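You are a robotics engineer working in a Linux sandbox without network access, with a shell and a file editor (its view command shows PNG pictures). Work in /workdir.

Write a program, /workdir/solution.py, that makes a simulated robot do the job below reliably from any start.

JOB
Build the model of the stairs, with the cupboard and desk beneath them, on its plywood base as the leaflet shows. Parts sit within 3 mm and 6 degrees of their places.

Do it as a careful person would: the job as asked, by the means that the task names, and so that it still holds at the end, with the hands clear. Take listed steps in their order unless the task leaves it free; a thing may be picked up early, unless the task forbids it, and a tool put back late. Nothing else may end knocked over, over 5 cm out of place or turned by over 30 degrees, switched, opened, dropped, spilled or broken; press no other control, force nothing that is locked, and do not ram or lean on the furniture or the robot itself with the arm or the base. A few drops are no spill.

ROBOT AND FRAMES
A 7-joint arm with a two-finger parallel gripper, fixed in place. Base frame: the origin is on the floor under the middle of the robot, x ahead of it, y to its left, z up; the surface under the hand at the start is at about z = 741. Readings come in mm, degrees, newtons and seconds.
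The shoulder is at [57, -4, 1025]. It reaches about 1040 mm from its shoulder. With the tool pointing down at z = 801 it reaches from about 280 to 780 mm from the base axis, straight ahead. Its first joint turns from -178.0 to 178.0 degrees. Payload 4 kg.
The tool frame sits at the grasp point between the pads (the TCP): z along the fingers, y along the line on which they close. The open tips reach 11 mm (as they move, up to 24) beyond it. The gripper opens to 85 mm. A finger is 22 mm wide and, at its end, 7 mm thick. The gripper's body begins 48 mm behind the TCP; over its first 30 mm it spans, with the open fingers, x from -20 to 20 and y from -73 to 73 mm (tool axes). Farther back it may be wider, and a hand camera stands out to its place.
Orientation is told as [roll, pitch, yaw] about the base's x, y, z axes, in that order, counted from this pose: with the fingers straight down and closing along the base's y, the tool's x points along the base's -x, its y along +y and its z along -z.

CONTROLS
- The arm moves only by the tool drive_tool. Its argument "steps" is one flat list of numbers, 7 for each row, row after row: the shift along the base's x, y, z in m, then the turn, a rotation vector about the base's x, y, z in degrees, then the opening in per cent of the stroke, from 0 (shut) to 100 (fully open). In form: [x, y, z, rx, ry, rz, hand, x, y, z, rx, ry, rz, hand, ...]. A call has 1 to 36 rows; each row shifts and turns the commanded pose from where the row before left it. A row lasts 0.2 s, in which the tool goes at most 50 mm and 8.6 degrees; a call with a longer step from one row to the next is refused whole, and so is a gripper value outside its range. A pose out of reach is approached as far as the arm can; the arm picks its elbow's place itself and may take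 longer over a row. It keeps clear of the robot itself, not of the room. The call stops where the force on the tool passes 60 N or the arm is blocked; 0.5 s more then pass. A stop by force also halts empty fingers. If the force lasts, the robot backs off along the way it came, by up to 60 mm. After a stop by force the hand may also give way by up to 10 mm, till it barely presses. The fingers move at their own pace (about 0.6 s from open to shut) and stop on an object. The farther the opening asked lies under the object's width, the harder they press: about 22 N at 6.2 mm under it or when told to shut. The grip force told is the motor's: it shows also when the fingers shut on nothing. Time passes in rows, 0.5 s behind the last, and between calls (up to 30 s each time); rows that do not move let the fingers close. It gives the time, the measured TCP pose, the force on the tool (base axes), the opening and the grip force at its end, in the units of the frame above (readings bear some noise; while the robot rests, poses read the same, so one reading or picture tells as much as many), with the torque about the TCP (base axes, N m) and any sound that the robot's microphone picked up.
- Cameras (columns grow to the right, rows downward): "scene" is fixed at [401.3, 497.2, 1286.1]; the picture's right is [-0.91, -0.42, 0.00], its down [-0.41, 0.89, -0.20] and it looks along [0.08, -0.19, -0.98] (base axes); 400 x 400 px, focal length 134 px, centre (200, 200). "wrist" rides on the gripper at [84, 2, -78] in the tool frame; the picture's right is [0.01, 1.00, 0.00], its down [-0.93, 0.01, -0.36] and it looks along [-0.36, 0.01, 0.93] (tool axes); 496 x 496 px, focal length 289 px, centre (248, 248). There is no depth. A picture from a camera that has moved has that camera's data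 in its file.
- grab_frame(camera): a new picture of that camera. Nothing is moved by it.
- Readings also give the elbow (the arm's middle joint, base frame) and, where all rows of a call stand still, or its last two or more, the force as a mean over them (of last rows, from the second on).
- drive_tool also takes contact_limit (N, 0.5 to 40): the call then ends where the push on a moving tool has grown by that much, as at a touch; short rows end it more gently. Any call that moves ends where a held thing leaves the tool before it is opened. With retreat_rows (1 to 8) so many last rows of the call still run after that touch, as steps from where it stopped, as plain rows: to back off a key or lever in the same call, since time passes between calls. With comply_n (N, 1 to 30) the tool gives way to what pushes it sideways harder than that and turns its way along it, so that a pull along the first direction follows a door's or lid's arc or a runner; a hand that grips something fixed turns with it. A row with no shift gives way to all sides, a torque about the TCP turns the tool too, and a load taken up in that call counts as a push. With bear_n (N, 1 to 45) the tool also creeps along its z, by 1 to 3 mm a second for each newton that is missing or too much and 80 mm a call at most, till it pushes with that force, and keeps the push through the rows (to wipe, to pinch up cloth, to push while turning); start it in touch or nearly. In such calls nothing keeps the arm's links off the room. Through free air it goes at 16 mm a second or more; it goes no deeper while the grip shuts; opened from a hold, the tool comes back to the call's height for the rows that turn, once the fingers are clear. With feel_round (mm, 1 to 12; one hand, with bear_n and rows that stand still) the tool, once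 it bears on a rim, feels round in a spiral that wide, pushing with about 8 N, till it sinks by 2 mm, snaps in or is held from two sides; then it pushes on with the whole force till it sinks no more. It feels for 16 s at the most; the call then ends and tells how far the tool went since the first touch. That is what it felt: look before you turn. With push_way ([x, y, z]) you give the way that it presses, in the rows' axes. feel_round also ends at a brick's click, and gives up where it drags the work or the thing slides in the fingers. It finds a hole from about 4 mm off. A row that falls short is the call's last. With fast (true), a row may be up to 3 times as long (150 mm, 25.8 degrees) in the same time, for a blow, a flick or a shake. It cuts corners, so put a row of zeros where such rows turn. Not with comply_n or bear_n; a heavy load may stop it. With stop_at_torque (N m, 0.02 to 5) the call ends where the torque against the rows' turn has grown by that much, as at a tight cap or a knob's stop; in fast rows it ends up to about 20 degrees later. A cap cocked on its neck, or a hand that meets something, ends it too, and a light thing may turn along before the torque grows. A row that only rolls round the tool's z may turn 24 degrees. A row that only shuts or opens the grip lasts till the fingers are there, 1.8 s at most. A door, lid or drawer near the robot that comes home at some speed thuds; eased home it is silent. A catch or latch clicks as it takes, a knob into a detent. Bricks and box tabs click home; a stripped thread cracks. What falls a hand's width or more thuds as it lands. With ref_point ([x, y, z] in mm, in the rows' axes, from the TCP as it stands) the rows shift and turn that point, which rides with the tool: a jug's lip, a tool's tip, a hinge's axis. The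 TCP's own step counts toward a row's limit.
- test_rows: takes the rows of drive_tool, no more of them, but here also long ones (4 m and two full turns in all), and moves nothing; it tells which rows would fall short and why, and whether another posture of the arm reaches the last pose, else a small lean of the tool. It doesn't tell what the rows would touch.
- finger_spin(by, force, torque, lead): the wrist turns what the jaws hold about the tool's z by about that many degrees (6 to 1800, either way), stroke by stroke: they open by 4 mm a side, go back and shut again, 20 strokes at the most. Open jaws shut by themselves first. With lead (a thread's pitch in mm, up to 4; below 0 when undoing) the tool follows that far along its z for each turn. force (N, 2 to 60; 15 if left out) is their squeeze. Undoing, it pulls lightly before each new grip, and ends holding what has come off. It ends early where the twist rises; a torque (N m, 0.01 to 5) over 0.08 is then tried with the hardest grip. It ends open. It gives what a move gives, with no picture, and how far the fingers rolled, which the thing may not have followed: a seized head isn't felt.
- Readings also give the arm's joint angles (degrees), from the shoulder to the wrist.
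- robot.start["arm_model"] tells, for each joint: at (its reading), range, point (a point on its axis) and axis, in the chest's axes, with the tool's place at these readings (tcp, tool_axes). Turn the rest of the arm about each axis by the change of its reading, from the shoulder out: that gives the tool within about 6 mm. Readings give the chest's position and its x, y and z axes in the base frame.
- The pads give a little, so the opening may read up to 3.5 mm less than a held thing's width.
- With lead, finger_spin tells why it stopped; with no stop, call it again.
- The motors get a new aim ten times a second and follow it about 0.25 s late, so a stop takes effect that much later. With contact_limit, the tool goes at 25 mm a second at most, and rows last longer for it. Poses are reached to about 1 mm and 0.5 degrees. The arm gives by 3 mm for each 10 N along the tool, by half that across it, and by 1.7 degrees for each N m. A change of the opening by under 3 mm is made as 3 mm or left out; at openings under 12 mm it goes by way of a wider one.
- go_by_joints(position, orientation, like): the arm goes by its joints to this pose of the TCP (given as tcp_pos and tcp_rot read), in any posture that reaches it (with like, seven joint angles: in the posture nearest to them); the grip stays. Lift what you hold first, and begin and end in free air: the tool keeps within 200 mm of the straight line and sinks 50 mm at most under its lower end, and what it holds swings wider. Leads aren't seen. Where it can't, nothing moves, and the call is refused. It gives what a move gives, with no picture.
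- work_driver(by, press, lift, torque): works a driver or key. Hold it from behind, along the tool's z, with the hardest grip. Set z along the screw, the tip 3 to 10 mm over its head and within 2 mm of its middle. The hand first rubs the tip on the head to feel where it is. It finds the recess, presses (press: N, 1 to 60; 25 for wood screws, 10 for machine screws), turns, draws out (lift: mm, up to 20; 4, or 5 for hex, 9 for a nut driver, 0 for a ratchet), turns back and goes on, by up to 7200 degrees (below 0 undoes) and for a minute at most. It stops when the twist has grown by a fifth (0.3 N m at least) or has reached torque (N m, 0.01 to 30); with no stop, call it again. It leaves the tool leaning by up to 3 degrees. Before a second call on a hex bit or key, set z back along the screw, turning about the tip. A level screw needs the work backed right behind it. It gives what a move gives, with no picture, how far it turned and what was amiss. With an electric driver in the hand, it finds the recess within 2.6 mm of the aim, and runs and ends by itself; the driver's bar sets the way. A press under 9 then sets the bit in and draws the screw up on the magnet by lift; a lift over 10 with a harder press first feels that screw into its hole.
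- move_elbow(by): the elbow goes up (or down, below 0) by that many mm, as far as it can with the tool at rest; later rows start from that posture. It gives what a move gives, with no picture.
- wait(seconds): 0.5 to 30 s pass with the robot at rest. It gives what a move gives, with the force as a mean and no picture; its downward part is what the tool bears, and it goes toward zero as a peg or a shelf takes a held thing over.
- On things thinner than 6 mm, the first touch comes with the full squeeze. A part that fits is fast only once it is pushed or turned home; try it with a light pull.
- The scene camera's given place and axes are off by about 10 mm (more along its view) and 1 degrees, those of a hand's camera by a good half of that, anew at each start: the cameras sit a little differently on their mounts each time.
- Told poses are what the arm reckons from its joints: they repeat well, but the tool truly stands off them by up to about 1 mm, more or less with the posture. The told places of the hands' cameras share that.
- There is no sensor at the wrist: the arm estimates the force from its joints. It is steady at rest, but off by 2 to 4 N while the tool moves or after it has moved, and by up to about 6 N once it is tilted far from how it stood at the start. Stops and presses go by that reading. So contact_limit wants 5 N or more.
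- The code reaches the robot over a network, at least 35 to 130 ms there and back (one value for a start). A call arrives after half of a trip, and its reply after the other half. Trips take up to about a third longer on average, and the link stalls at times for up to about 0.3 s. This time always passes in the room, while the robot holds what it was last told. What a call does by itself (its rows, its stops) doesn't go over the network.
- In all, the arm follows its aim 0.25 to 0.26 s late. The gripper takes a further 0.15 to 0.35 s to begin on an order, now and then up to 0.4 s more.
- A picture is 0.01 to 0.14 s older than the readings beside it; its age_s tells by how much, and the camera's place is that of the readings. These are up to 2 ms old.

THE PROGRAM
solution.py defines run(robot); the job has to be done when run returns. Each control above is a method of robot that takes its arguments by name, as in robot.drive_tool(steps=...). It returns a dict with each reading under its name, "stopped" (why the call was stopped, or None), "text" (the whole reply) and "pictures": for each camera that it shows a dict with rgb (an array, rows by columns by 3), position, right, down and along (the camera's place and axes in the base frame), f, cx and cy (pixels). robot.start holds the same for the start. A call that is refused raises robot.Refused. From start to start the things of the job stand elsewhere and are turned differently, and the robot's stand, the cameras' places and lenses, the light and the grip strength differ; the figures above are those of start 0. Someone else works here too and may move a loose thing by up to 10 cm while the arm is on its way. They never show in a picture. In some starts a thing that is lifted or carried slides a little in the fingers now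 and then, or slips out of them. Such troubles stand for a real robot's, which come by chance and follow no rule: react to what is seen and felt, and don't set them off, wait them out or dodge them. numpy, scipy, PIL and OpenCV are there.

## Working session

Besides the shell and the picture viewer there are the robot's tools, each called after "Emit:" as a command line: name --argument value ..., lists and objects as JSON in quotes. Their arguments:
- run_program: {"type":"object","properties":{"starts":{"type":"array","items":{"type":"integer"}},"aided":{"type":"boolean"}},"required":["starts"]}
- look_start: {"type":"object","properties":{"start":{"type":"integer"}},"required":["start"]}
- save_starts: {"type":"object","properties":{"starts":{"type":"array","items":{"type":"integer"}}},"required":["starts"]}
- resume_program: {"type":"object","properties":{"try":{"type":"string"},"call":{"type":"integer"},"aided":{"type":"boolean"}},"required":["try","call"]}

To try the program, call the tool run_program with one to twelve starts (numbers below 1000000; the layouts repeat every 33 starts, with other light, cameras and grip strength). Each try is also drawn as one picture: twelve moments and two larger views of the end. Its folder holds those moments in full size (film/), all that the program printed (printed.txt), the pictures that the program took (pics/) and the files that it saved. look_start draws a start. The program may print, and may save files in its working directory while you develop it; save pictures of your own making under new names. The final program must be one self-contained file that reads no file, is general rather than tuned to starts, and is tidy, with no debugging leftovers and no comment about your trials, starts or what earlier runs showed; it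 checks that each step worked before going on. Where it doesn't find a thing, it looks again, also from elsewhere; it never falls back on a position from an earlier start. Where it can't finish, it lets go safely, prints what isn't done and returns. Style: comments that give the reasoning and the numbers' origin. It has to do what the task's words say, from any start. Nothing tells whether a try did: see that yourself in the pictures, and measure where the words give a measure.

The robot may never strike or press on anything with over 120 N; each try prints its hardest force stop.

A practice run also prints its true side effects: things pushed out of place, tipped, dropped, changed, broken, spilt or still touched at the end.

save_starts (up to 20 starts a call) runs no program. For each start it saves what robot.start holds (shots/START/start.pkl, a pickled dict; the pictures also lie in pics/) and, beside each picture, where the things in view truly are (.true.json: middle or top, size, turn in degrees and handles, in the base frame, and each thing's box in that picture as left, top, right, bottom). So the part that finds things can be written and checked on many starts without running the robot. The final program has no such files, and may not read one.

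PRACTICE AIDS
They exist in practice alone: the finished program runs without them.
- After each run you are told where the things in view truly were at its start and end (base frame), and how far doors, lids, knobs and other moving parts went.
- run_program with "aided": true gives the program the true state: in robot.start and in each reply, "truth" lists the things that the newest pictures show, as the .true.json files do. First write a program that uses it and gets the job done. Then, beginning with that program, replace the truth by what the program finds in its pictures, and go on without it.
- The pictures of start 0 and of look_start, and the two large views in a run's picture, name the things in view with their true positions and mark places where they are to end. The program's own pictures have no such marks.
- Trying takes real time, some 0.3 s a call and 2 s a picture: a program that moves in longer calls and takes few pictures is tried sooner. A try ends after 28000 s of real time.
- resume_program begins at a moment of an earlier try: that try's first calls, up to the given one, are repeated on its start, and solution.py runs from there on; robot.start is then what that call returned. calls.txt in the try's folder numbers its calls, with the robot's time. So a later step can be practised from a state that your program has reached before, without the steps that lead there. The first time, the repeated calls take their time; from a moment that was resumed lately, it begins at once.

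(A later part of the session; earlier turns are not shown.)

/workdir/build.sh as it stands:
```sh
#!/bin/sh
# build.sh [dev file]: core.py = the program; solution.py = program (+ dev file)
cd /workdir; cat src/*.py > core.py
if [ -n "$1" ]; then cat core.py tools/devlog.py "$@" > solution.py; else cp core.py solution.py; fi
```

```bash
cd /workdir; cat tools/devlog.py tools/e2.py tools/e6.py; echo ------; cat tools/t11.py; echo -----; cat tools/dev.py; echo ----; cat tools/sm.py
```

```text
# ---- DEV ----
import pickle, time, traceback, os, base64
np.set_printoptions(precision=2,suppress=True,linewidth=200)
LOG=[];CHECK={};RESUME=None
class Spy:
    def __init__(s,r): s.r=r; s.n=0; s.start=r.start; s.Refused=r.Refused; s.last=r.start; s.truth=None
    def __getattr__(s,k):
        f=getattr(s.r,k)
        def g(**kw):
            s.n+=1
            try: o=f(**kw)
            except s.r.Refused as e: note('REFUSED',k,e); raise
            if o.get('truth') is not None: s.truth=o['truth']
            if k!='grab_frame':
                s.last=o
                extra=[l for l in o['text'].split('\n') if l.split(':')[0] not in('t','tcp_pos','tcp_rot','force','torque','opening','finger_force','joint angles','elbow','chest position','chest axes') and not l.startswith('joints allow') and 'as much as was asked' not in l and 'mean' not in l[:30] and l.strip()]
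                if extra or k!='drive_tool': note(f'  [{s.n}]',k,' / '.join(extra)[:300])
            return o
        return g
_view=Arm.view
def _logged(self):
    v=_view(self); v.id=len(LOG); v.truth=self.robot.truth
    LOG.append(dict(jpg=cv2.imencode('.jpg',v.rgb,[1,93,cv2.IMWRITE_JPEG_SAMPLING_FACTOR,cv2.IMWRITE_JPEG_SAMPLING_FACTOR_444])[1],f=v.f,told=v.told,tool=v.tool,opening=v.opening,call=self.robot.n,truth=self.robot.truth))
    return v
Arm.view=_logged
def checkpoint(b,name):
    a=b.arm;CHECK[name]=dict(call=a.robot.n,aim=a.aim,grip=a.grip,strength=a.strength,camera=a.camera,mount=a.mount.copy(),parts=[(p.pose,p.fitted) for p in b.parts],held=b.parts.index(b.held) if b.held else None,
        own={k:(tuple(v) if isinstance(v,Grip) else v) for k,v in vars(b).items() if k not in('arm','parts','held','unknown','handled','tries')})
    note('== checkpoint',name,'call',a.robot.n,'t',a.robot.last['t'],'real',int(time.time()-T0))
def begin(robot):
    global T0;T0=time.time()
    robot=Spy(robot)
    if not RESUME: return Builder(robot,leaflet_steps())
    c=pickle.loads(base64.b64decode(RESUME));robot.n=c['call'];robot.start=robot.wait(seconds=.5)
    b=Builder(robot,leaflet_steps());restore(b,c);return b
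def restore(b,c):
    a=b.arm;a.aim,a.grip,a.camera,a.mount=c['aim'],c['grip'],c['camera'],c['mount'];vars(b).update(c['own']);a.strength=c.get('strength',50)
    for p,(T,f) in zip(b.parts,c['parts']): p.pose,p.fitted=T,f
    b.held=None if c['held'] is None else b.parts[c['held']];b.unknown=[]
def finish(b):
    open('notes.txt','w').write('\n'.join(NOTES)+'\n')
    pickle.dump(dict(log=LOG,base=b.base,mount=b.arm.mount,marks=MARKS,check=CHECK),open('log.pkl','wb'))
_prepare=Builder.prepare;_run=run;_B=Builder
def run(robot):
    global Builder
    b=begin(robot);Builder=lambda *a:b
    if RESUME: b.prepare=lambda:None
    try: _run(b.arm.robot)
    except Exception: note(traceback.format_exc());print(traceback.format_exc()[-300:])
    checkpoint(b,'end');finish(b)
# forced drops (practice of the recovery only); a part that cannot be recovered is skipped with its dependants
P_DROP=0.4
_carry=Builder.carry;_drive=Arm.drive;_measure=Builder.measure_held
def carry(self,T):
    p=self.held
    if not hasattr(self.arm,'rng'): self.arm.rng=np.random.default_rng(int(abs(self.base[0,3])*1000))
    self.arm.armed=not hasattr(p,'tested') and self.arm.rng.random()<P_DROP;p.tested=True
    try: _carry(self,T)
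    finally: self.arm.armed=False
def drive(self,path,**o):
    if not(getattr(self,'armed',False) and len(path)>7): return _drive(self,path,**o)
    self.armed=False;rows=[]
    for goal in path:
        for T in straight(self.aim,goal,42):
            rows.append([*(T-self.aim)[:3,3]/1000,*turn_between(self.aim,T),100*self.grip/STROKE]);self.aim=T
    k=int(self.rng.random()**1.3*min(len(rows)-2,32));note('FORCED row',k,'of',len(rows));rows=rows[:k+3]
    for r in rows[k:]: r[6]=min(100,100*(self.opening+12)/STROKE)
    self.note(self.robot.drive_tool(steps=np.ravel(rows).tolist()));self.aim=self.tool;self.grip=self.opening;self.stopped='left the tool'
    return False
Builder.carry=carry;Arm.drive=drive
def build(self):
    turns,trouble,skip=collections.Counter(),None,set()
    for part in iter(lambda: next((p for p in self.parts if not p.fitted and p not in skip and all(m.fitted for m in p.mates)),None),None):
        turns[part]+=1
        if turns[part]==1: self.tries.clear();checkpoint(self,str(self.parts.index(part)))
        elif turns[part]>11: skip.add(part);note('TROUBLE G A V E');trouble=None;continue
        try:
            if trouble is None or isinstance(trouble,Replan): self.work_on(part)
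            else: self.recover(part);checkpoint(self,f"{self.parts.index(part)}r{turns[part]}")
            trouble=None
            if all(p.fitted for p in self.parts): checkpoint(self,"19");self.review()
        except Trouble as error:
            note("TROUBLE",error);checkpoint(self,f"{self.parts.index(part)}t{turns[part]}");trouble=error
            turns[part]+=11*isinstance(error,Stuck)
Builder.build=build
------
# offline dry run of the planner: t11.py [-v] RUN[:CKPT[:PART]] | hN (hunt case N)
from dev import *
import core
def dry(b,only=None):
    out=[]
    b.pick=b.carry=lambda *a:None;b.set_down=lambda *a:None;b.travel=lambda *a:None;b.remeasure=lambda *a:None;b.find_again=lambda p:None
    a=b.arm;a.view=lambda:None;a.drive=a.glide=lambda *x,**k:True;a.force=0;a.stopped=None
    for k,p in enumerate(b.parts):
        s='';t=time.time();b.tries.clear()
        if (only is None or k==only) and not p.fitted and b.alike(p):
            for it in range(7):
                plan=b.choose(p)
                if plan: s+=f'{plan.cost:.1f}';break
                n=len(NOTES)
                try: b.bring_within_reach(p)
                except Trouble: s+='STUCK';break
                l=[x for x in NOTES[n:] if x.startswith(('slide','stopover'))][0]
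                s+='R' if l.startswith('stop') else ('' if 'True' in l else '?')+''.join(l.split()[2:6])+' '
            else: s+='LOOP'
            out.append(f'{k}:{s}'+(f'({time.time()-t:.0f}s)' if time.time()-t>5 else ''))
        if k==only: break
        if only is None: p.pose,p.fitted=b.base@p.place,True
    return ' '.join(out)
def get(a):
    if a[0]=='h':
        import hb
        b,p,views,s,t=hb.case(hb.CASES[int(a[1:])]);p.pose=b.hunt(p,views,(s[0]-220,s[0]+220),(s[1]-220,s[1]+220))[1];return b,b.parts.index(p)
    w=a.split(':')+['0'];return offline(*w[:2])[0],int(w[2]) if len(w)>3 else None
if __name__=='__main__':
    for a in sys.argv[1:]:
        if a[0]!='-':
            b,k=get(a);ECHO[0]='-v' in sys.argv
            print(a,*([] if k is None else [b.parts[k].kind.name,ps(inv(b.top)@b.parts[k].pose)]),dry(b,k),flush=True)
-----
import sys; sys.path.insert(0,'/workdir'); sys.path.insert(0,'/workdir/tools')
import pickle, json, time, os
from core import *
from PIL import Image
np.set_printoptions(precision=2,suppress=True,linewidth=170)
def x1views():
    L=pickle.load(open('/workdir/data/x1j.pkl','rb'))
    m=twist(np.load('/workdir/data/x1_cal.npy'));V=[]
    for l in L:
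        l['pic']['rgb']=cv2.imdecode(l['pic']['jpg'],1);V.append(View(l['pic'],m,pose(l['p'],l['R']),l['opening']))
    return V,m
def overlay(v,items,size=470,crop=True,blockers=(),label='',mask=False,pad=15,raw=False):
    uvs=[v.project(apply(T,v.outline(s,T,[b for b in blockers if b[1] is not T])[0])) for s,T in items]
    H=v.rgb.shape[0];a=np.vstack(uvs) if uvs else np.zeros((0,2))
    if crop and len(a): c=(a.min(0)+a.max(0))/2;h=(a.max(0)-a.min(0)).max()/2+pad
    else: c=np.array([H/2,H/2]);h=H/2
    k=size/(2*h);M=np.array([[k,0,-(c[0]-h)*k],[0,k,-(c[1]-h)*k]])
    rgb=v.rgb.copy()
    if mask: rgb[...,2][v.free==0]=130
    im=cv2.warpAffine(rgb,M,(size,size),flags=cv2.INTER_CUBIC)
    for j,uv in enumerate([] if raw else uvs):
        for p in (uv-(c-h))*k: cv2.circle(im,tuple(int(round(q*8)) for q in p),6,[(0,255,255),(255,0,255),(255,0,0),(0,90,255),(0,255,0)][j%5],-1,cv2.LINE_AA,3)
    cv2.putText(im,label,(3,14),0,.45,(255,255,0),1);return im
def sheet(ims,cols=4,out='/workdir/v/a.png'):
    ims=list(ims)
    while len(ims)%cols: ims.append(ims[0]*0)
    Image.fromarray(np.vstack([np.hstack(ims[i:i+cols]) for i in range(0,len(ims),cols)])).save(out)
def load(run):
    D=pickle.load(open(f'/workdir/runs/{run}/log.pkl','rb'));V=[]
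    for l in D['log']:
        T=l['told'];rgb=cv2.imdecode(l['jpg'],1);v=View(dict(rgb=rgb,f=l['f'],cx=rgb.shape[1]/2,cy=rgb.shape[0]/2,position=T[:3,3],right=T[:3,0],down=T[:3,1],along=T[:3,2]),D['mount'],l['tool'],l['opening']);v.truth=l.get('truth');v.id=len(V);v.log=l;V.append(v)
    return D,V
ECHO[0]=True
def offline(run,name):
    D,V=load(run);c=D['check'][name]
    b=Builder.__new__(Builder);a=b.arm=Arm.__new__(Arm);b.parts=leaflet_steps()
    a.aim,a.grip,a.camera,a.mount=c['aim'],c['grip'],c['camera'],c['mount'];a.tool=a.aim;a.opening=a.grip;vars(b).update(c['own'])
    for p,(T,f) in zip(b.parts,c['parts']): p.pose,p.fitted=T,f
    b.held=None if c['held'] is None else b.parts[c['held']];b.unknown=[];b.tries=collections.Counter();b.handled=None
    return b,D,V
----
# sm.py RUN... : one line a part: tries, troubles
import sys,glob,re
for a in sys.argv[1:]:
  for d in sorted(glob.glob(f'/workdir/runs/{a}*')):
    try: L=open(d+'/notes.txt').read().split('\n')
    except OSError: continue
    f=[float(re.search(r' (-?\d\.\d\d) ',l)[1]) for l in L if l.startswith('found')][:19];nx=[float(re.search(r' (-?\d\.\d\d) ',l)[1]) for l in L if l.startswith('   next')]
    out=f"{d.split('/')[-1]} found {len(f)} min {min(f,default=0)} false {max(nx,default=0)} |";rv=[]
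    for l in L:
        if l.startswith('== check'): out+=f" {l.split()[2]}:"+(l.split()[-1] if 'end' in l else '')
        elif l.startswith(' down'): out+='.'
        elif l.startswith('stopover'): out+='R'
        elif l.startswith('FORCED'): out+='F'
        elif l.startswith('SECOND'): out+='2'
        elif l.startswith(' doubt'): out+='?'
        elif l.startswith(' felt'): out+='f'
        elif l.startswith('slide'): out+='S'
        elif l.startswith(' held'):
            v=[float(x) for x in re.search(r'\((.*?)\)',l)[1].replace('|','').split()]
            if sum(x*x for x in v)>6: out+=f"~{l.split()[1]}"
        elif l.startswith('TROUBLE'): out+='['+' '.join(l.split()[-4:])+']'
        elif l.startswith('REVIEW'):
            v=[float(x) for x in re.search(r'\((.*?)\)',l)[1].replace('|','').split()];rv.append((float(re.search(r' (\d\.\d\d) ',l)[1]),sum(x*x for x in v[:3])**.5,sum(x*x for x in v[3:])**.5))
        elif 'Error' in l or 'Trouble:' in l or 'REFUSED' in l: out+=' !!'+l[-70:]
    if rv: out+=' review sup %.2f off %.1f rot %.1f'%(min(r[0] for r in rv),max(r[1] for r in rv),max(r[2] for r in rv))
    print(re.sub(r' \d+:\.(?= )','',out).replace('out of the fingers','drop'))
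```

```bash
cd /workdir; ./build.sh tools/e2.py; python3 -c "import solution"; cd tools; timeout 500 python3 t11.py 015_start0 013_start7 2>&1 | tail -3
```

```text
015_start0 0:4.3 1:3.7 2:1.7 3:2.9 4:1.3 5:1.3 6:2.8 7:5.3(6s) 8:2.8 9:4.8 10:4.6 11:3.9 12:1.1 13:1.1 14:1.2 15:1.3 16:1.2 17:1.2 18:R2.2(10s)
013_start7 0:5.5 1:1.5 2:2.7 3:6.7 4:1.3 5:1.3 6:1.6 7:4.9 8:3.6 9:4.0 10:4.2 11:11.3 12:1.1 13:1.1 14:1.2 15:1.3 16:1.2 17:1.0 18:R2.2(16s)
```

Emit:
run_program --starts '[16,17,18,19,33,35,38,39]' --aided true

```text
start 16: the program ran to its end; ended at 1004 s after 565 calls; force stops 0; side effects: none; picture: runs/021_start16/film.png
truly, at the start (base frame, mm): model cupboard middle [377.0, 794.0, 775.0], turned -130.0 degrees; model desk leg middle [124.0, 420.0, 774.0], turned -57.0 degrees; model desk well middle [186.0, 697.0, 754.0], turned 91.0 degrees; model desk lid middle [73.0, 487.0, 750.0], turned 56.0 degrees; wall string middle [247.0, 561.0, 832.0], turned -143.0 degrees; open string middle [209.0, 616.0, 829.0], turned -149.0 degrees; stair tread middle [478.0, 176.0, 760.0], turned 29.0 degrees; newel post middle [370.0, 134.0, 805.0], turned -53.0 degrees; stair tread middle [531.0, 63.0, 760.0], turned 41.0 degrees; baluster middle [424.0, 64.0, 799.0], turned -53.0 degrees; stair tread middle [535.0, 214.0, 760.0], turned 35.0 degrees; baluster middle [472.0, 0.0, 799.0], turned -53.0 degrees; stair tread middle [613.0, 96.0, 760.0], turned 37.0 degrees; baluster middle [398.0, 98.0, 799.0], turned -53.0 degrees; stair tread middle [593.0, 246.0, 760.0], turned 27.0 degrees; baluster middle [496.0, -31.0, 799.0], turned -53.0 degrees
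truly, at the end (base frame, mm): model desk lid middle [423.0, 359.0, 814.0], turned -53.0 degrees; wall string middle [425.0, 426.0, 839.0], turned -53.0 degrees; open string middle [361.0, 378.0, 836.0], turned -53.0 degrees; stair tread middle [356.0, 452.0, 814.0], turned -52.0 degrees; newel post middle [299.0, 459.0, 827.0], turned 53.0 degrees; stair tread middle [380.0, 420.0, 840.0], turned -53.0 degrees; baluster middle [396.0, 331.0, 925.0], turned 7.0 degrees; stair tread middle [331.0, 483.0, 788.0], turned -53.0 degrees; baluster middle [348.0, 396.0, 873.0], turned 8.0 degrees; stair tread middle [404.0, 388.0, 866.0], turned -52.0 degrees; baluster middle [372.0, 363.0, 899.0], turned -8.0 degrees; stair tread middle [452.0, 324.0, 918.0], turned -53.0 degrees; baluster middle [324.0, 427.0, 847.0], turned -7.0 degrees; stair tread middle [428.0, 356.0, 892.0], turned -52.0 degrees; newel post middle [420.0, 300.0, 957.0], turned -24.0 degrees; handrail middle [585.0, 171.0, 762.0], turned -52.0 degrees
Trouble: the arm does not get to its place.
Trouble: the arm does not get to its place.
Trouble: the arm does not get to its place.
Trouble: the arm does not get to its place.
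Trouble: the arm does not get to its place.
Trouble: the arm does not get to its place.
Trouble: the arm does not get to its place.
Trouble: the arm does not get to its place.
Trouble: the arm does not get to its place.
Trouble: the arm does not get to its place.
Trouble: the arm does not get to its place.
Trouble: the arm does not get to its place.
Trouble: the arm does not get to its place.
Trouble: the arm does not get to its place.
Trouble: the arm does not get to its place.
Stopped: the handrail could not be fitted.
Not done; still to be fitted: handrail.

start 17: the program ran to its end; ended at 1267 s after 556 calls; force stops 0; side effects: none; picture: runs/021_start17/film.png
truly, at the start (base frame, mm): model cupboard middle [153.0, 744.0, 777.0], turned -8.0 degrees; model desk leg middle [217.0, 447.0, 776.0], turned -24.0 degrees; model desk well middle [241.0, 811.0, 756.0], turned 151.0 degrees; model desk lid middle [82.0, 671.0, 751.0], turned -54.0 degrees; wall string middle [303.0, 602.0, 834.0], turned -134.0 degrees; open string middle [257.0, 622.0, 828.0], turned -128.0 degrees; stair tread middle [559.0, 223.0, 760.0], turned 42.0 degrees; newel post middle [491.0, 199.0, 807.0], turned -44.0 degrees; stair tread middle [668.0, 136.0, 762.0], turned 51.0 degrees; baluster middle [554.0, 138.0, 801.0], turned -44.0 degrees; stair tread middle [625.0, 299.0, 762.0], turned 55.0 degrees; baluster middle [583.0, 110.0, 801.0], turned -44.0 degrees; stair tread middle [713.0, 185.0, 762.0], turned 51.0 degrees; baluster middle [524.0, 167.0, 801.0], turned -44.0 degrees; stair tread middle [682.0, 370.0, 762.0], turned 63.0 degrees; baluster middle [612.0, 82.0, 801.0], turned -44.0 degrees
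truly, at the end (base frame, mm): model desk lid middle [508.0, 428.0, 816.0], turned -44.0 degrees; wall string middle [500.0, 496.0, 841.0], turned -44.0 degrees; open string middle [444.0, 438.0, 838.0], turned -44.0 degrees; stair tread middle [514.0, 427.0, 894.0], turned -44.0 degrees; newel post middle [491.0, 199.0, 807.0], turned -44.0 degrees; stair tread middle [399.0, 538.0, 790.0], turned -44.0 degrees; baluster middle [554.0, 138.0, 801.0], turned -44.0 degrees; stair tread middle [457.0, 482.0, 842.0], turned -44.0 degrees; baluster middle [583.0, 110.0, 801.0], turned -44.0 degrees; stair tread middle [427.0, 511.0, 816.0], turned -44.0 degrees; baluster middle [524.0, 167.0, 801.0], turned -44.0 degrees; stair tread middle [485.0, 454.0, 868.0], turned 136.0 degrees; baluster middle [612.0, 82.0, 801.0], turned -44.0 degrees; stair tread middle [841.0, 360.0, 752.0], turned 42.0 degrees; newel post middle [641.0, 54.0, 807.0], turned -44.0 degrees; handrail middle [384.0, 341.0, 767.0], turned -70.0 degrees
Trouble: the desk well is not where it was.
Trouble: the tread lies where the hand cannot take it.
Stopped: the tread could not be fitted.
Not done; still to be fitted: tread, baluster, baluster, baluster, baluster, newel post, newel post, handrail.

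start 18: the program ran to its end; ended at 1120 s after 566 calls; force stops 0; side effects: none; picture: runs/021_start18/film.png
truly, at the start (base frame, mm): model cupboard middle [123.0, 871.0, 775.0], turned 166.0 degrees; model desk leg middle [-12.0, 464.0, 774.0], turned -37.0 degrees; model desk well middle [20.0, 791.0, 754.0], turned -120.0 degrees; model desk lid middle [-50.0, 692.0, 750.0], turned -171.0 degrees; wall string middle [45.0, 654.0, 832.0], turned 48.0 degrees; open string middle [86.0, 617.0, 829.0], turned 48.0 degrees; stair tread middle [379.0, 269.0, 760.0], turned 48.0 degrees; newel post middle [415.0, 110.0, 806.0], turned -42.0 degrees; stair tread middle [466.0, 176.0, 760.0], turned 39.0 degrees; baluster middle [355.0, 163.0, 800.0], turned -42.0 degrees; stair tread middle [408.0, 325.0, 760.0], turned 46.0 degrees; baluster middle [324.0, 191.0, 800.0], turned -42.0 degrees; stair tread middle [516.0, 241.0, 760.0], turned 61.0 degrees; baluster middle [385.0, 137.0, 800.0], turned -42.0 degrees; stair tread middle [485.0, 370.0, 760.0], turned 56.0 degrees; baluster middle [290.0, 222.0, 800.0], turned -42.0 degrees
truly, at the end (base frame, mm): model cupboard middle [255.0, 493.0, 793.0], turned -42.0 degrees; model desk lid middle [298.0, 452.0, 814.0], turned -42.0 degrees; wall string middle [286.0, 519.0, 839.0], turned -42.0 degrees; open string middle [233.0, 459.0, 836.0], turned -42.0 degrees; stair tread middle [243.0, 504.0, 840.0], turned -42.0 degrees; newel post middle [306.0, 395.0, 958.0], turned -10.0 degrees; stair tread middle [183.0, 557.0, 788.0], turned -42.0 degrees; baluster middle [186.0, 500.0, 848.0], turned -27.0 degrees; stair tread middle [273.0, 477.0, 866.0], turned -41.0 degrees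; baluster middle [216.0, 474.0, 874.0], turned -27.0 degrees; stair tread middle [303.0, 450.0, 892.0], turned -42.0 degrees; baluster middle [247.0, 447.0, 900.0], turned 18.0 degrees; stair tread middle [333.0, 424.0, 918.0], turned -41.0 degrees; baluster middle [276.0, 421.0, 926.0], turned -41.0 degrees; stair tread middle [213.0, 530.0, 814.0], turned -42.0 degrees; newel post middle [157.0, 527.0, 828.0], turned 109.0 degrees
Trouble: the handrail lies a little otherwise than it seemed to.
Trouble: the arm does not get to its place.
All 19 parts are seen in their places.

start 19: the program ran to its end; ended at 1007 s after 508 calls; force stops 0; side effects: none; picture: runs/021_start19/film.png
truly, at the start (base frame, mm): model cupboard middle [219.0, 758.0, 768.0], turned 49.0 degrees; model desk leg middle [251.0, 445.0, 767.0], turned -47.0 degrees; model desk well middle [299.0, 718.0, 747.0], turned 60.0 degrees; model desk lid middle [97.0, 646.0, 743.0], turned 68.0 degrees; wall string middle [284.0, 622.0, 822.0], turned 34.0 degrees; open string middle [361.0, 595.0, 819.0], turned 54.0 degrees; stair tread middle [557.0, 235.0, 750.0], turned 54.0 degrees; newel post middle [604.0, 87.0, 798.0], turned -46.0 degrees; stair tread middle [686.0, 137.0, 753.0], turned 30.0 degrees; baluster middle [576.0, 116.0, 792.0], turned -46.0 degrees; stair tread middle [660.0, 265.0, 753.0], turned 51.0 degrees; baluster middle [515.0, 179.0, 792.0], turned -46.0 degrees; stair tread middle [762.0, 166.0, 753.0], turned 49.0 degrees; baluster middle [632.0, 58.0, 792.0], turned -46.0 degrees; stair tread middle [703.0, 329.0, 753.0], turned 43.0 degrees; baluster middle [659.0, 30.0, 792.0], turned -46.0 degrees
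truly, at the end (base frame, mm): model cupboard middle [500.0, 452.0, 786.0], turned -46.0 degrees; model desk leg middle [566.0, 385.0, 777.0], turned -46.0 degrees; model desk lid middle [540.0, 408.0, 807.0], turned -46.0 degrees; wall string middle [533.0, 476.0, 832.0], turned -46.0 degrees; open string middle [476.0, 420.0, 829.0], turned -46.0 degrees; stair tread middle [517.0, 435.0, 859.0], turned -46.0 degrees; newel post middle [545.0, 350.0, 950.0], turned -16.0 degrees; stair tread middle [434.0, 521.0, 781.0], turned -46.0 degrees; baluster middle [516.0, 379.0, 918.0], turned 14.0 degrees; stair tread middle [462.0, 493.0, 807.0], turned -46.0 degrees; baluster middle [489.0, 407.0, 892.0], turned -1.0 degrees; stair tread middle [489.0, 464.0, 833.0], turned -46.0 degrees; baluster middle [461.0, 436.0, 866.0], turned 14.0 degrees; stair tread middle [545.0, 407.0, 885.0], turned -46.0 degrees; baluster middle [433.0, 465.0, 840.0], turned -1.0 degrees; stair tread middle [573.0, 378.0, 911.0], turned 134.0 degrees
Trouble: the handrail lies a little otherwise than it seemed to.
Trouble: the arm does not get to its place.
All 19 parts are seen in their places.

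start 33: the program ran to its end; ended at 1660 s after 698 calls; force stops 0; side effects: none; picture: runs/021_start33/film.png
truly, at the start (base frame, mm): model cupboard middle [616.0, 556.0, 769.0], turned -144.0 degrees; model desk leg middle [241.0, 399.0, 768.0], turned -101.0 degrees; model desk well middle [337.0, 642.0, 748.0], turned 43.0 degrees; model desk lid middle [199.0, 604.0, 751.0], turned -174.0 degrees; wall string middle [417.0, 438.0, 824.0], turned -159.0 degrees; open string middle [391.0, 521.0, 820.0], turned -161.0 degrees; stair tread middle [441.0, 13.0, 754.0], turned 1.0 degrees; newel post middle [356.0, 18.0, 799.0], turned -77.0 degrees; stair tread middle [469.0, -157.0, 754.0], turned 13.0 degrees; baluster middle [366.0, -27.0, 793.0], turned -77.0 degrees; stair tread middle [517.0, 19.0, 754.0], turned -5.0 degrees; stair tread middle [542.0, -120.0, 754.0], turned 20.0 degrees; stair tread middle [603.0, 46.0, 754.0], turned 9.0 degrees; baluster middle [375.0, -68.0, 793.0], turned -77.0 degrees; stair tread middle [745.0, -58.0, 744.0], turned -14.0 degrees; newel post middle [401.0, -185.0, 799.0], turned -77.0 degrees
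truly, at the end (base frame, mm): model desk lid middle [498.0, 200.0, 808.0], turned -78.0 degrees; wall string middle [527.0, 261.0, 832.0], turned -77.0 degrees; open string middle [449.0, 243.0, 830.0], turned -77.0 degrees; stair tread middle [466.0, 352.0, 782.0], turned -77.0 degrees; newel post middle [356.0, 18.0, 799.0], turned -77.0 degrees; stair tread middle [501.0, 196.0, 886.0], turned -77.0 degrees; baluster middle [366.0, -27.0, 793.0], turned -77.0 degrees; stair tread middle [492.0, 235.0, 860.0], turned -77.0 degrees; baluster middle [384.0, -107.0, 793.0], turned -77.0 degrees; stair tread middle [510.0, 157.0, 912.0], turned -77.0 degrees; baluster middle [393.0, -146.0, 793.0], turned -77.0 degrees; stair tread middle [483.0, 275.0, 834.0], turned -79.0 degrees; baluster middle [375.0, -68.0, 793.0], turned -77.0 degrees; stair tread middle [475.0, 313.0, 808.0], turned -78.0 degrees; newel post middle [401.0, -185.0, 799.0], turned -77.0 degrees; handrail middle [314.0, 244.0, 756.0], turned -127.0 degrees
Trouble: the desk lid lies a little otherwise than it seemed to.
Trouble: the baluster is not where it was.
Trouble: the baluster is not where it was.
Trouble: the baluster is not where it was.
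Trouble: the baluster is not where it was.
Trouble: the baluster is not where it was.
Trouble: the baluster is not where it was.
Trouble: the baluster is not where it was.
Trouble: the baluster is not where it was.
Stopped: the baluster could not be fitted.
Not done; still to be fitted: baluster, baluster, baluster, baluster, newel post, newel post, handrail.

start 35: the program ran to its end; ended at 6 s after 4 calls; force stops 0; side effects: none; picture: runs/021_start35/film.png
truly, at the start (base frame, mm): model cupboard middle [169.0, 835.0, 773.0], turned -179.0 degrees; model desk leg middle [50.0, 506.0, 772.0], turned -44.0 degrees; model desk well middle [-55.0, 774.0, 752.0], turned 22.0 degrees; model desk lid middle [-78.0, 602.0, 758.0], turned -38.0 degrees; wall string middle [115.0, 655.0, 830.0], turned -126.0 degrees; open string middle [72.0, 665.0, 824.0], turned -122.0 degrees; stair tread middle [423.0, 330.0, 758.0], turned 35.0 degrees; newel post middle [494.0, 184.0, 804.0], turned -36.0 degrees; stair tread middle [557.0, 242.0, 758.0], turned 68.0 degrees; baluster middle [429.0, 231.0, 798.0], turned -36.0 degrees; stair tread middle [501.0, 402.0, 758.0], turned 42.0 degrees; baluster middle [461.0, 207.0, 798.0], turned -36.0 degrees; stair tread middle [590.0, 326.0, 758.0], turned 47.0 degrees; baluster middle [358.0, 282.0, 798.0], turned -36.0 degrees; stair tread middle [527.0, 473.0, 758.0], turned 60.0 degrees; baluster middle [526.0, 160.0, 798.0], turned -36.0 degrees
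truly, at the end (base frame, mm): model cupboard middle [169.0, 835.0, 773.0], turned -179.0 degrees; model desk leg middle [50.0, 506.0, 772.0], turned -44.0 degrees; model desk well middle [-55.0, 774.0, 752.0], turned 22.0 degrees; model desk lid middle [-78.0, 602.0, 758.0], turned -38.0 degrees; wall string middle [115.0, 655.0, 830.0], turned -126.0 degrees; open string middle [72.0, 665.0, 824.0], turned -122.0 degrees; stair tread middle [423.0, 330.0, 758.0], turned 35.0 degrees; newel post middle [494.0, 184.0, 804.0], turned -36.0 degrees; stair tread middle [557.0, 242.0, 758.0], turned 68.0 degrees; baluster middle [429.0, 231.0, 798.0], turned -36.0 degrees; stair tread middle [501.0, 402.0, 758.0], turned 42.0 degrees; baluster middle [461.0, 207.0, 798.0], turned -36.0 degrees; stair tread middle [590.0, 326.0, 758.0], turned 47.0 degrees; baluster middle [358.0, 282.0, 798.0], turned -36.0 degrees; stair tread middle [527.0, 473.0, 758.0], turned 60.0 degrees; baluster middle [526.0, 160.0, 798.0], turned -36.0 degrees
Stopped: it found no way there; nothing moved.
                         ^^^^^^^^
  File "solution.py", line 1186, in top
    return self.base @ shift(z=-BASE_THICK)
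           ~~~~~~~~~~^~~~~~~~~~~~~~~~~~~~~~
ValueError: matmul: Input operand 0 does not have enough dimensions (has 0, gufunc core with signature (n?,k),(k,m?)->(n?,m?) requires 1)

start 38: the program ran to its end; ended at 612 s after 218 calls; force stops 0; side effects: none; picture: runs/021_start38/film.png
truly, at the start (base frame, mm): model cupboard middle [167.0, 731.0, 772.0], turned -138.0 degrees; model desk leg middle [76.0, 387.0, 771.0], turned -22.0 degrees; model desk well middle [77.0, 644.0, 751.0], turned -129.0 degrees; model desk lid middle [-24.0, 518.0, 756.0], turned -107.0 degrees; wall string middle [185.0, 541.0, 828.0], turned -127.0 degrees; open string middle [114.0, 579.0, 823.0], turned -126.0 degrees; stair tread middle [496.0, 215.0, 757.0], turned 68.0 degrees; newel post middle [488.0, 109.0, 802.0], turned -37.0 degrees; stair tread middle [600.0, 131.0, 757.0], turned 40.0 degrees; baluster middle [418.0, 162.0, 796.0], turned -37.0 degrees; stair tread middle [565.0, 279.0, 757.0], turned 59.0 degrees; baluster middle [455.0, 134.0, 796.0], turned -37.0 degrees; stair tread middle [645.0, 171.0, 757.0], turned 39.0 degrees; baluster middle [552.0, 60.0, 796.0], turned -37.0 degrees; stair tread middle [596.0, 347.0, 757.0], turned 67.0 degrees; baluster middle [584.0, 36.0, 796.0], turned -37.0 degrees
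truly, at the end (base frame, mm): model cupboard middle [167.0, 731.0, 772.0], turned -138.0 degrees; model desk well middle [77.0, 644.0, 751.0], turned -129.0 degrees; model desk lid middle [-24.0, 518.0, 756.0], turned -107.0 degrees; wall string middle [185.0, 541.0, 828.0], turned -127.0 degrees; open string middle [114.0, 579.0, 823.0], turned -126.0 degrees
Trouble: the cupboard is not where it was.
Trouble: the cupboard is not where it was.
Trouble: the cupboard is not where it was.
Trouble: the cupboard is not where it was.
Trouble: the cupboard is not where it was.
Trouble: the cupboard is not where it was.
Trouble: the cupboard is not where it was.
Trouble: the cupboard is not where it was.
Stopped: the cupboard could not be fitted.
Not done; still to be fitted: cupboard, desk leg, desk well, desk lid, wall string, open string, tread, tread, tread, tread, tread, tread, baluster, baluster, baluster, baluster, newel post, newel post, handrail.

start 39: the program ran to its end; ended at 944 s after 506 calls; force stops 0; side effects: none; picture: runs/021_start39/film.png
truly, at the start (base frame, mm): model cupboard middle [145.0, 490.0, 759.0], turned -92.0 degrees; model desk leg middle [204.0, 435.0, 758.0], turned -37.0 degrees; model desk well middle [143.0, 689.0, 738.0], turned 127.0 degrees; model desk lid middle [83.0, 584.0, 744.0], turned 118.0 degrees; wall string middle [259.0, 622.0, 815.0], turned 48.0 degrees; open string middle [300.0, 586.0, 813.0], turned 48.0 degrees; stair tread middle [582.0, 223.0, 744.0], turned 53.0 degrees; newel post middle [628.0, 78.0, 789.0], turned -42.0 degrees; stair tread middle [692.0, 108.0, 742.0], turned 47.0 degrees; baluster middle [537.0, 159.0, 783.0], turned -42.0 degrees; stair tread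 middle [659.0, 295.0, 744.0], turned 45.0 degrees; stair tread middle [724.0, 168.0, 744.0], turned 42.0 degrees; baluster middle [503.0, 190.0, 783.0], turned -42.0 degrees; stair tread middle [708.0, 422.0, 734.0], turned 62.0 degrees; baluster middle [658.0, 51.0, 783.0], turned -42.0 degrees; stair tread middle [771.0, 229.0, 744.0], turned 47.0 degrees
truly, at the end (base frame, mm): model cupboard middle [469.0, 461.0, 777.0], turned -42.0 degrees; model desk leg middle [540.0, 399.0, 768.0], turned -42.0 degrees; model desk lid middle [512.0, 420.0, 798.0], turned -42.0 degrees; wall string middle [501.0, 487.0, 822.0], turned -42.0 degrees; open string middle [447.0, 427.0, 820.0], turned -42.0 degrees; stair tread middle [397.0, 525.0, 772.0], turned -42.0 degrees; newel post middle [520.0, 362.0, 941.0], turned 3.0 degrees; stair tread middle [547.0, 392.0, 902.0], turned -42.0 degrees; baluster middle [490.0, 389.0, 909.0], turned 18.0 degrees; stair tread middle [457.0, 472.0, 824.0], turned -42.0 degrees; baluster middle [460.0, 415.0, 883.0], turned 18.0 degrees; stair tread middle [427.0, 499.0, 798.0], turned -42.0 degrees; baluster middle [401.0, 469.0, 831.0], turned -12.0 degrees; stair tread middle [517.0, 419.0, 876.0], turned 138.0 degrees; baluster middle [430.0, 442.0, 857.0], turned 18.0 degrees; stair tread middle [487.0, 445.0, 850.0], turned 138.0 degrees
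Trouble: the handrail lies a little otherwise than it seemed to.
Trouble: the arm does not get to its place.
All 19 parts are seen in their places.
```

```bash
cd /workdir; rm -rf runs/*/pics; python3 tools/sm.py 021; echo; cat runs/021_start35/notes.txt | head -20; cat runs/021_start35/calls.txt | cut -c1-300; echo; grep -n "checkpoint 18 " -A40 runs/021_start16/notes.txt | cut -c1-330
```

```text
021_start16 found 19 min 0.62 false 0.5 | 5:~53. 18:R.[get to its place] 18t2:[get to its place] 18t3:[get to its place] 18t4:[get to its place] 18t5:[get to its place] 18t6:[get to its place] 18t7:[get to its place] 18t8:[get to its place] 18t9:[get to its place] 18t10:[get to its place] 18t11:[get to its place] 18t12:[get to its place] 18t13:[get to its place] 18t14:[get to its place] 18t15:[get to its place] 18t16: end:1158
021_start17 found 19 min 0.62 false 0.46 | 0:~24. 2:R[not where it was] 2t1:R.. 10:R.. 11:SSSSSSSSS[hand cannot take it] 11t10:S end:1454
021_start18 found 19 min 0.48 false 0.42 | 0:R~23.R.. 1:~37~38. 2:.f 4:.f2 5:.2 8:.2 10:.2 16:.2 17:.2 18:R.[than it seemed to] 18t2:. 19:[get to its place] 18t3: end:1315
021_start19 found 19 min 0.63 false 0.49 | 2:S. 18:R.[than it seemed to] 18t2:. 19:[get to its place] 18t3: end:1206
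021_start33 found 19 min 0.58 false 0.47 | 1:.f 3:[than it seemed to] 3t1:. 8:.f 12:[not where it was] 12t1:[not where it was] 12t3:[not where it was] 12t5:[not where it was] 12t7:[not where it was] 12t9:[not where it was] 12t11:[not where it was] 12t13:[not where it was] 12t15: end:1974
021_start35 found 0 min 0 false 0 | !!REFUSED go_by_joints it found no way there; nothing moved !! (has 0, gufunc core with signature (n?,k),(k,m?)->(n?,m?) requires 1) end:13
021_start38 found 19 min 0.69 false 0.43 | 0:[not where it was] 0t1:[not where it was] 0t3:[not where it was] 0t5:[not where it was] 0t7:[not where it was] 0t9:[not where it was] 0t11:[not where it was] 0t13:[not where it was] 0t15: end:657
021_start39 found 19 min 0.57 false 0.52 | 5:~54. 11:R.. 18:R.[than it seemed to] 18t2:. 19:[get to its place] 18t3: end:1136

REFUSED go_by_joints it found no way there; nothing moved
Traceback (most recent call last):
  File "solution.py", line 2374, in run
    try: _run(b.arm.robot)
         ~~~~^^^^^^^^^^^^^
  File "solution.py", line 2322, in run
    builder.stand_clear()
    ~~~~~~~~~~~~~~~~~~~^^
  File "solution.py", line 2297, in stand_clear
    self.rise()
    ~~~~~~~~~^^
  File "solution.py", line 1545, in rise
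    arm, room, cloud = self.arm, self.room([self.handled]), self.load()
                                 ~~~~~~~~~^^^^^^^^^^^^^^^^
  File "solution.py", line 1206, in room
    return Room(self.things(but) + fixed, self.top)
                                          ^^^^^^^^
  File "solution.py", line 1186, in top
    return self.base @ shift(z=-BASE_THICK)
           ~~~~~~~~~~^~~~~~~~~~~~~~~~~~~~~~
1 0.1 s grab_frame
2 0.2 s grab_frame
3 5.8 s drive_tool

352:== checkpoint 18 call 434 t 825.00 real 1003
353-stopover 6.75 (301.0 20.0 -1.2 | -37.8 27.2 -19.5)
354-pick handrail 6.75 0.00 1.27 5.49 26 16 (0.0 -17.9 0.0 | 90.0 33.0 180.0)
355- remeasure 129 0.66 (-27.8 -174.1 0.2 | -90.6 0.1 -38.9)
356- remeasure 130 0.67 (-28.4 -174.1 0.2 | -90.3 -0.1 -38.6)
357- at (0.2 0.2 0.1 | 0.0 0.0 0.0) [ 0.3 -1.   1.9]
358- shut 9.90 (0.2 0.2 0.2 | 0.0 0.0 0.0) [ 0.3 -1.1  1.9] 22.30 3.60
359- held 131 0.88 28 (-0.0 -0.3 0.6 | -0.3 -0.8 0.1) 9.90 TRUE [-0.1  0.6  0.9] foot 2.5 tilt 90
360- way [ -28 -174   24] [ 118 -208   64] [ 216 -149   87] [233 -99 108] [250 -49 109] [301  20  29]
361- way [301  20  29] [301  20  29]
362- held 132 0.67 29 (-0.0 -0.1 0.1 | -0.1 -0.1 -0.1) 9.90 TRUE [-0.  -0.  -0.3] foot -90.9 tilt 46
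363- down (0.2 0.9 -0.3 | -0.1 -0.1 -0.0) [ 2.3 -0.9  0.8] True
364-pick handrail 2.20 0.00 1.47 0.72 28 28 (0.0 0.0 13.9 | 180.0 0.0 180.0)
365-  [456] drive_tool out of reach, approached as far as the arm can: row 8 (row 8: joint 6, 7 at its end (1 is at the shoulder); short by 4.0 mm and 6.0 degrees)
366-  [457] drive_tool out of reach, approached as far as the arm can: row 1 (row 1: joint 6, 7 at its end (1 is at the shoulder); short by 6.0 mm and 6.0 degrees)
367-  [458] drive_tool out of reach, approached as far as the arm can: row 1 (row 1: joint 6, 7 at its end (1 is at the shoulder); short by 6.0 mm and 5.0 degrees)
368-TROUBLE the arm does not get to its place
369-== checkpoint 18t2 call 458 t 897.00 real 1083
370-  [459] drive_tool out of reach, approached as far as the arm can: row 1 (row 1: joint 6, 7 at its end (1 is at the shoulder); short by 8.0 mm and 0.0 degrees)
371-  [461] move_elbow 
372-  [465] move_elbow 
373-  [467] drive_tool out of reach, approached as far as the arm can: row 5 (row 5: joint 6, 7 at its end (1 is at the shoulder); short by 2.0 mm and 3.0 degrees)
374-  [468] move_elbow out of reach, approached as far as the arm can: row 1
375-  [469] drive_tool out of reach, approached as far as the arm can: row 1 (row 1: joint 6, 7 at its end (1 is at the shoulder); short by 4.0 mm and 6.0 degrees)
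376-  [470] move_elbow out of reach, approached as far as the arm can: row 1
377-  [471] drive_tool out of reach, approached as far as the arm can: row 1 (row 1: joint 6, 7 at its end (1 is at the shoulder); short by 4.0 mm and 6.0 degrees)
378-  [472] move_elbow out of reach, approached as far as the arm can: row 1
379-TROUBLE the arm does not get to its place
380-== checkpoint 18t3 call 472 t 918.50 real 1098
381-  [474] drive_tool out of reach, approached as far as the arm can: row 3 (row 3: joint 6, 7 at its end (1 is at the shoulder); short by 26.0 mm and 7.0 degrees)
382-  [475] move_elbow out of reach, approached as far as the arm can: row 1
383-  [476] drive_tool out of reach, approached as far as the arm can: row 1 (row 1: joint 6, 7 at its end (1 is at the shoulder); short by 8.0 mm and 0.0 degrees)
384-  [477] move_elbow out of reach, approached as far as the arm can: row 1
385-  [478] drive_tool out of reach, approached as far as the arm can: row 3 (row 3: joint 6, 7 at its end (1 is at the shoulder); short by 25.0 mm and 6.0 degrees)
386-  [479] move_elbow out of reach, approached as far as the arm can: row 1
387-TROUBLE the arm does not get to its place
388-== checkpoint 18t4 call 479 t 925.50 real 1103
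389-  [481] drive_tool out of reach, approached as far as the arm can: row 3 (row 3: joint 6, 7 at its end (1 is at the shoulder); short by 16.0 mm and 4.0 degrees)
390-  [482] move_elbow out of reach, approached as far as the arm can: row 1
391-  [483] drive_tool out of reach, approached as far as the arm can: row 3 (row 3: joint 6, 7 at its end (1 is at the shoulder); short by 17.0 mm and 5.0 degrees)
392-  [484] move_elbow out of reach, approached as far as the arm can: row 1
```

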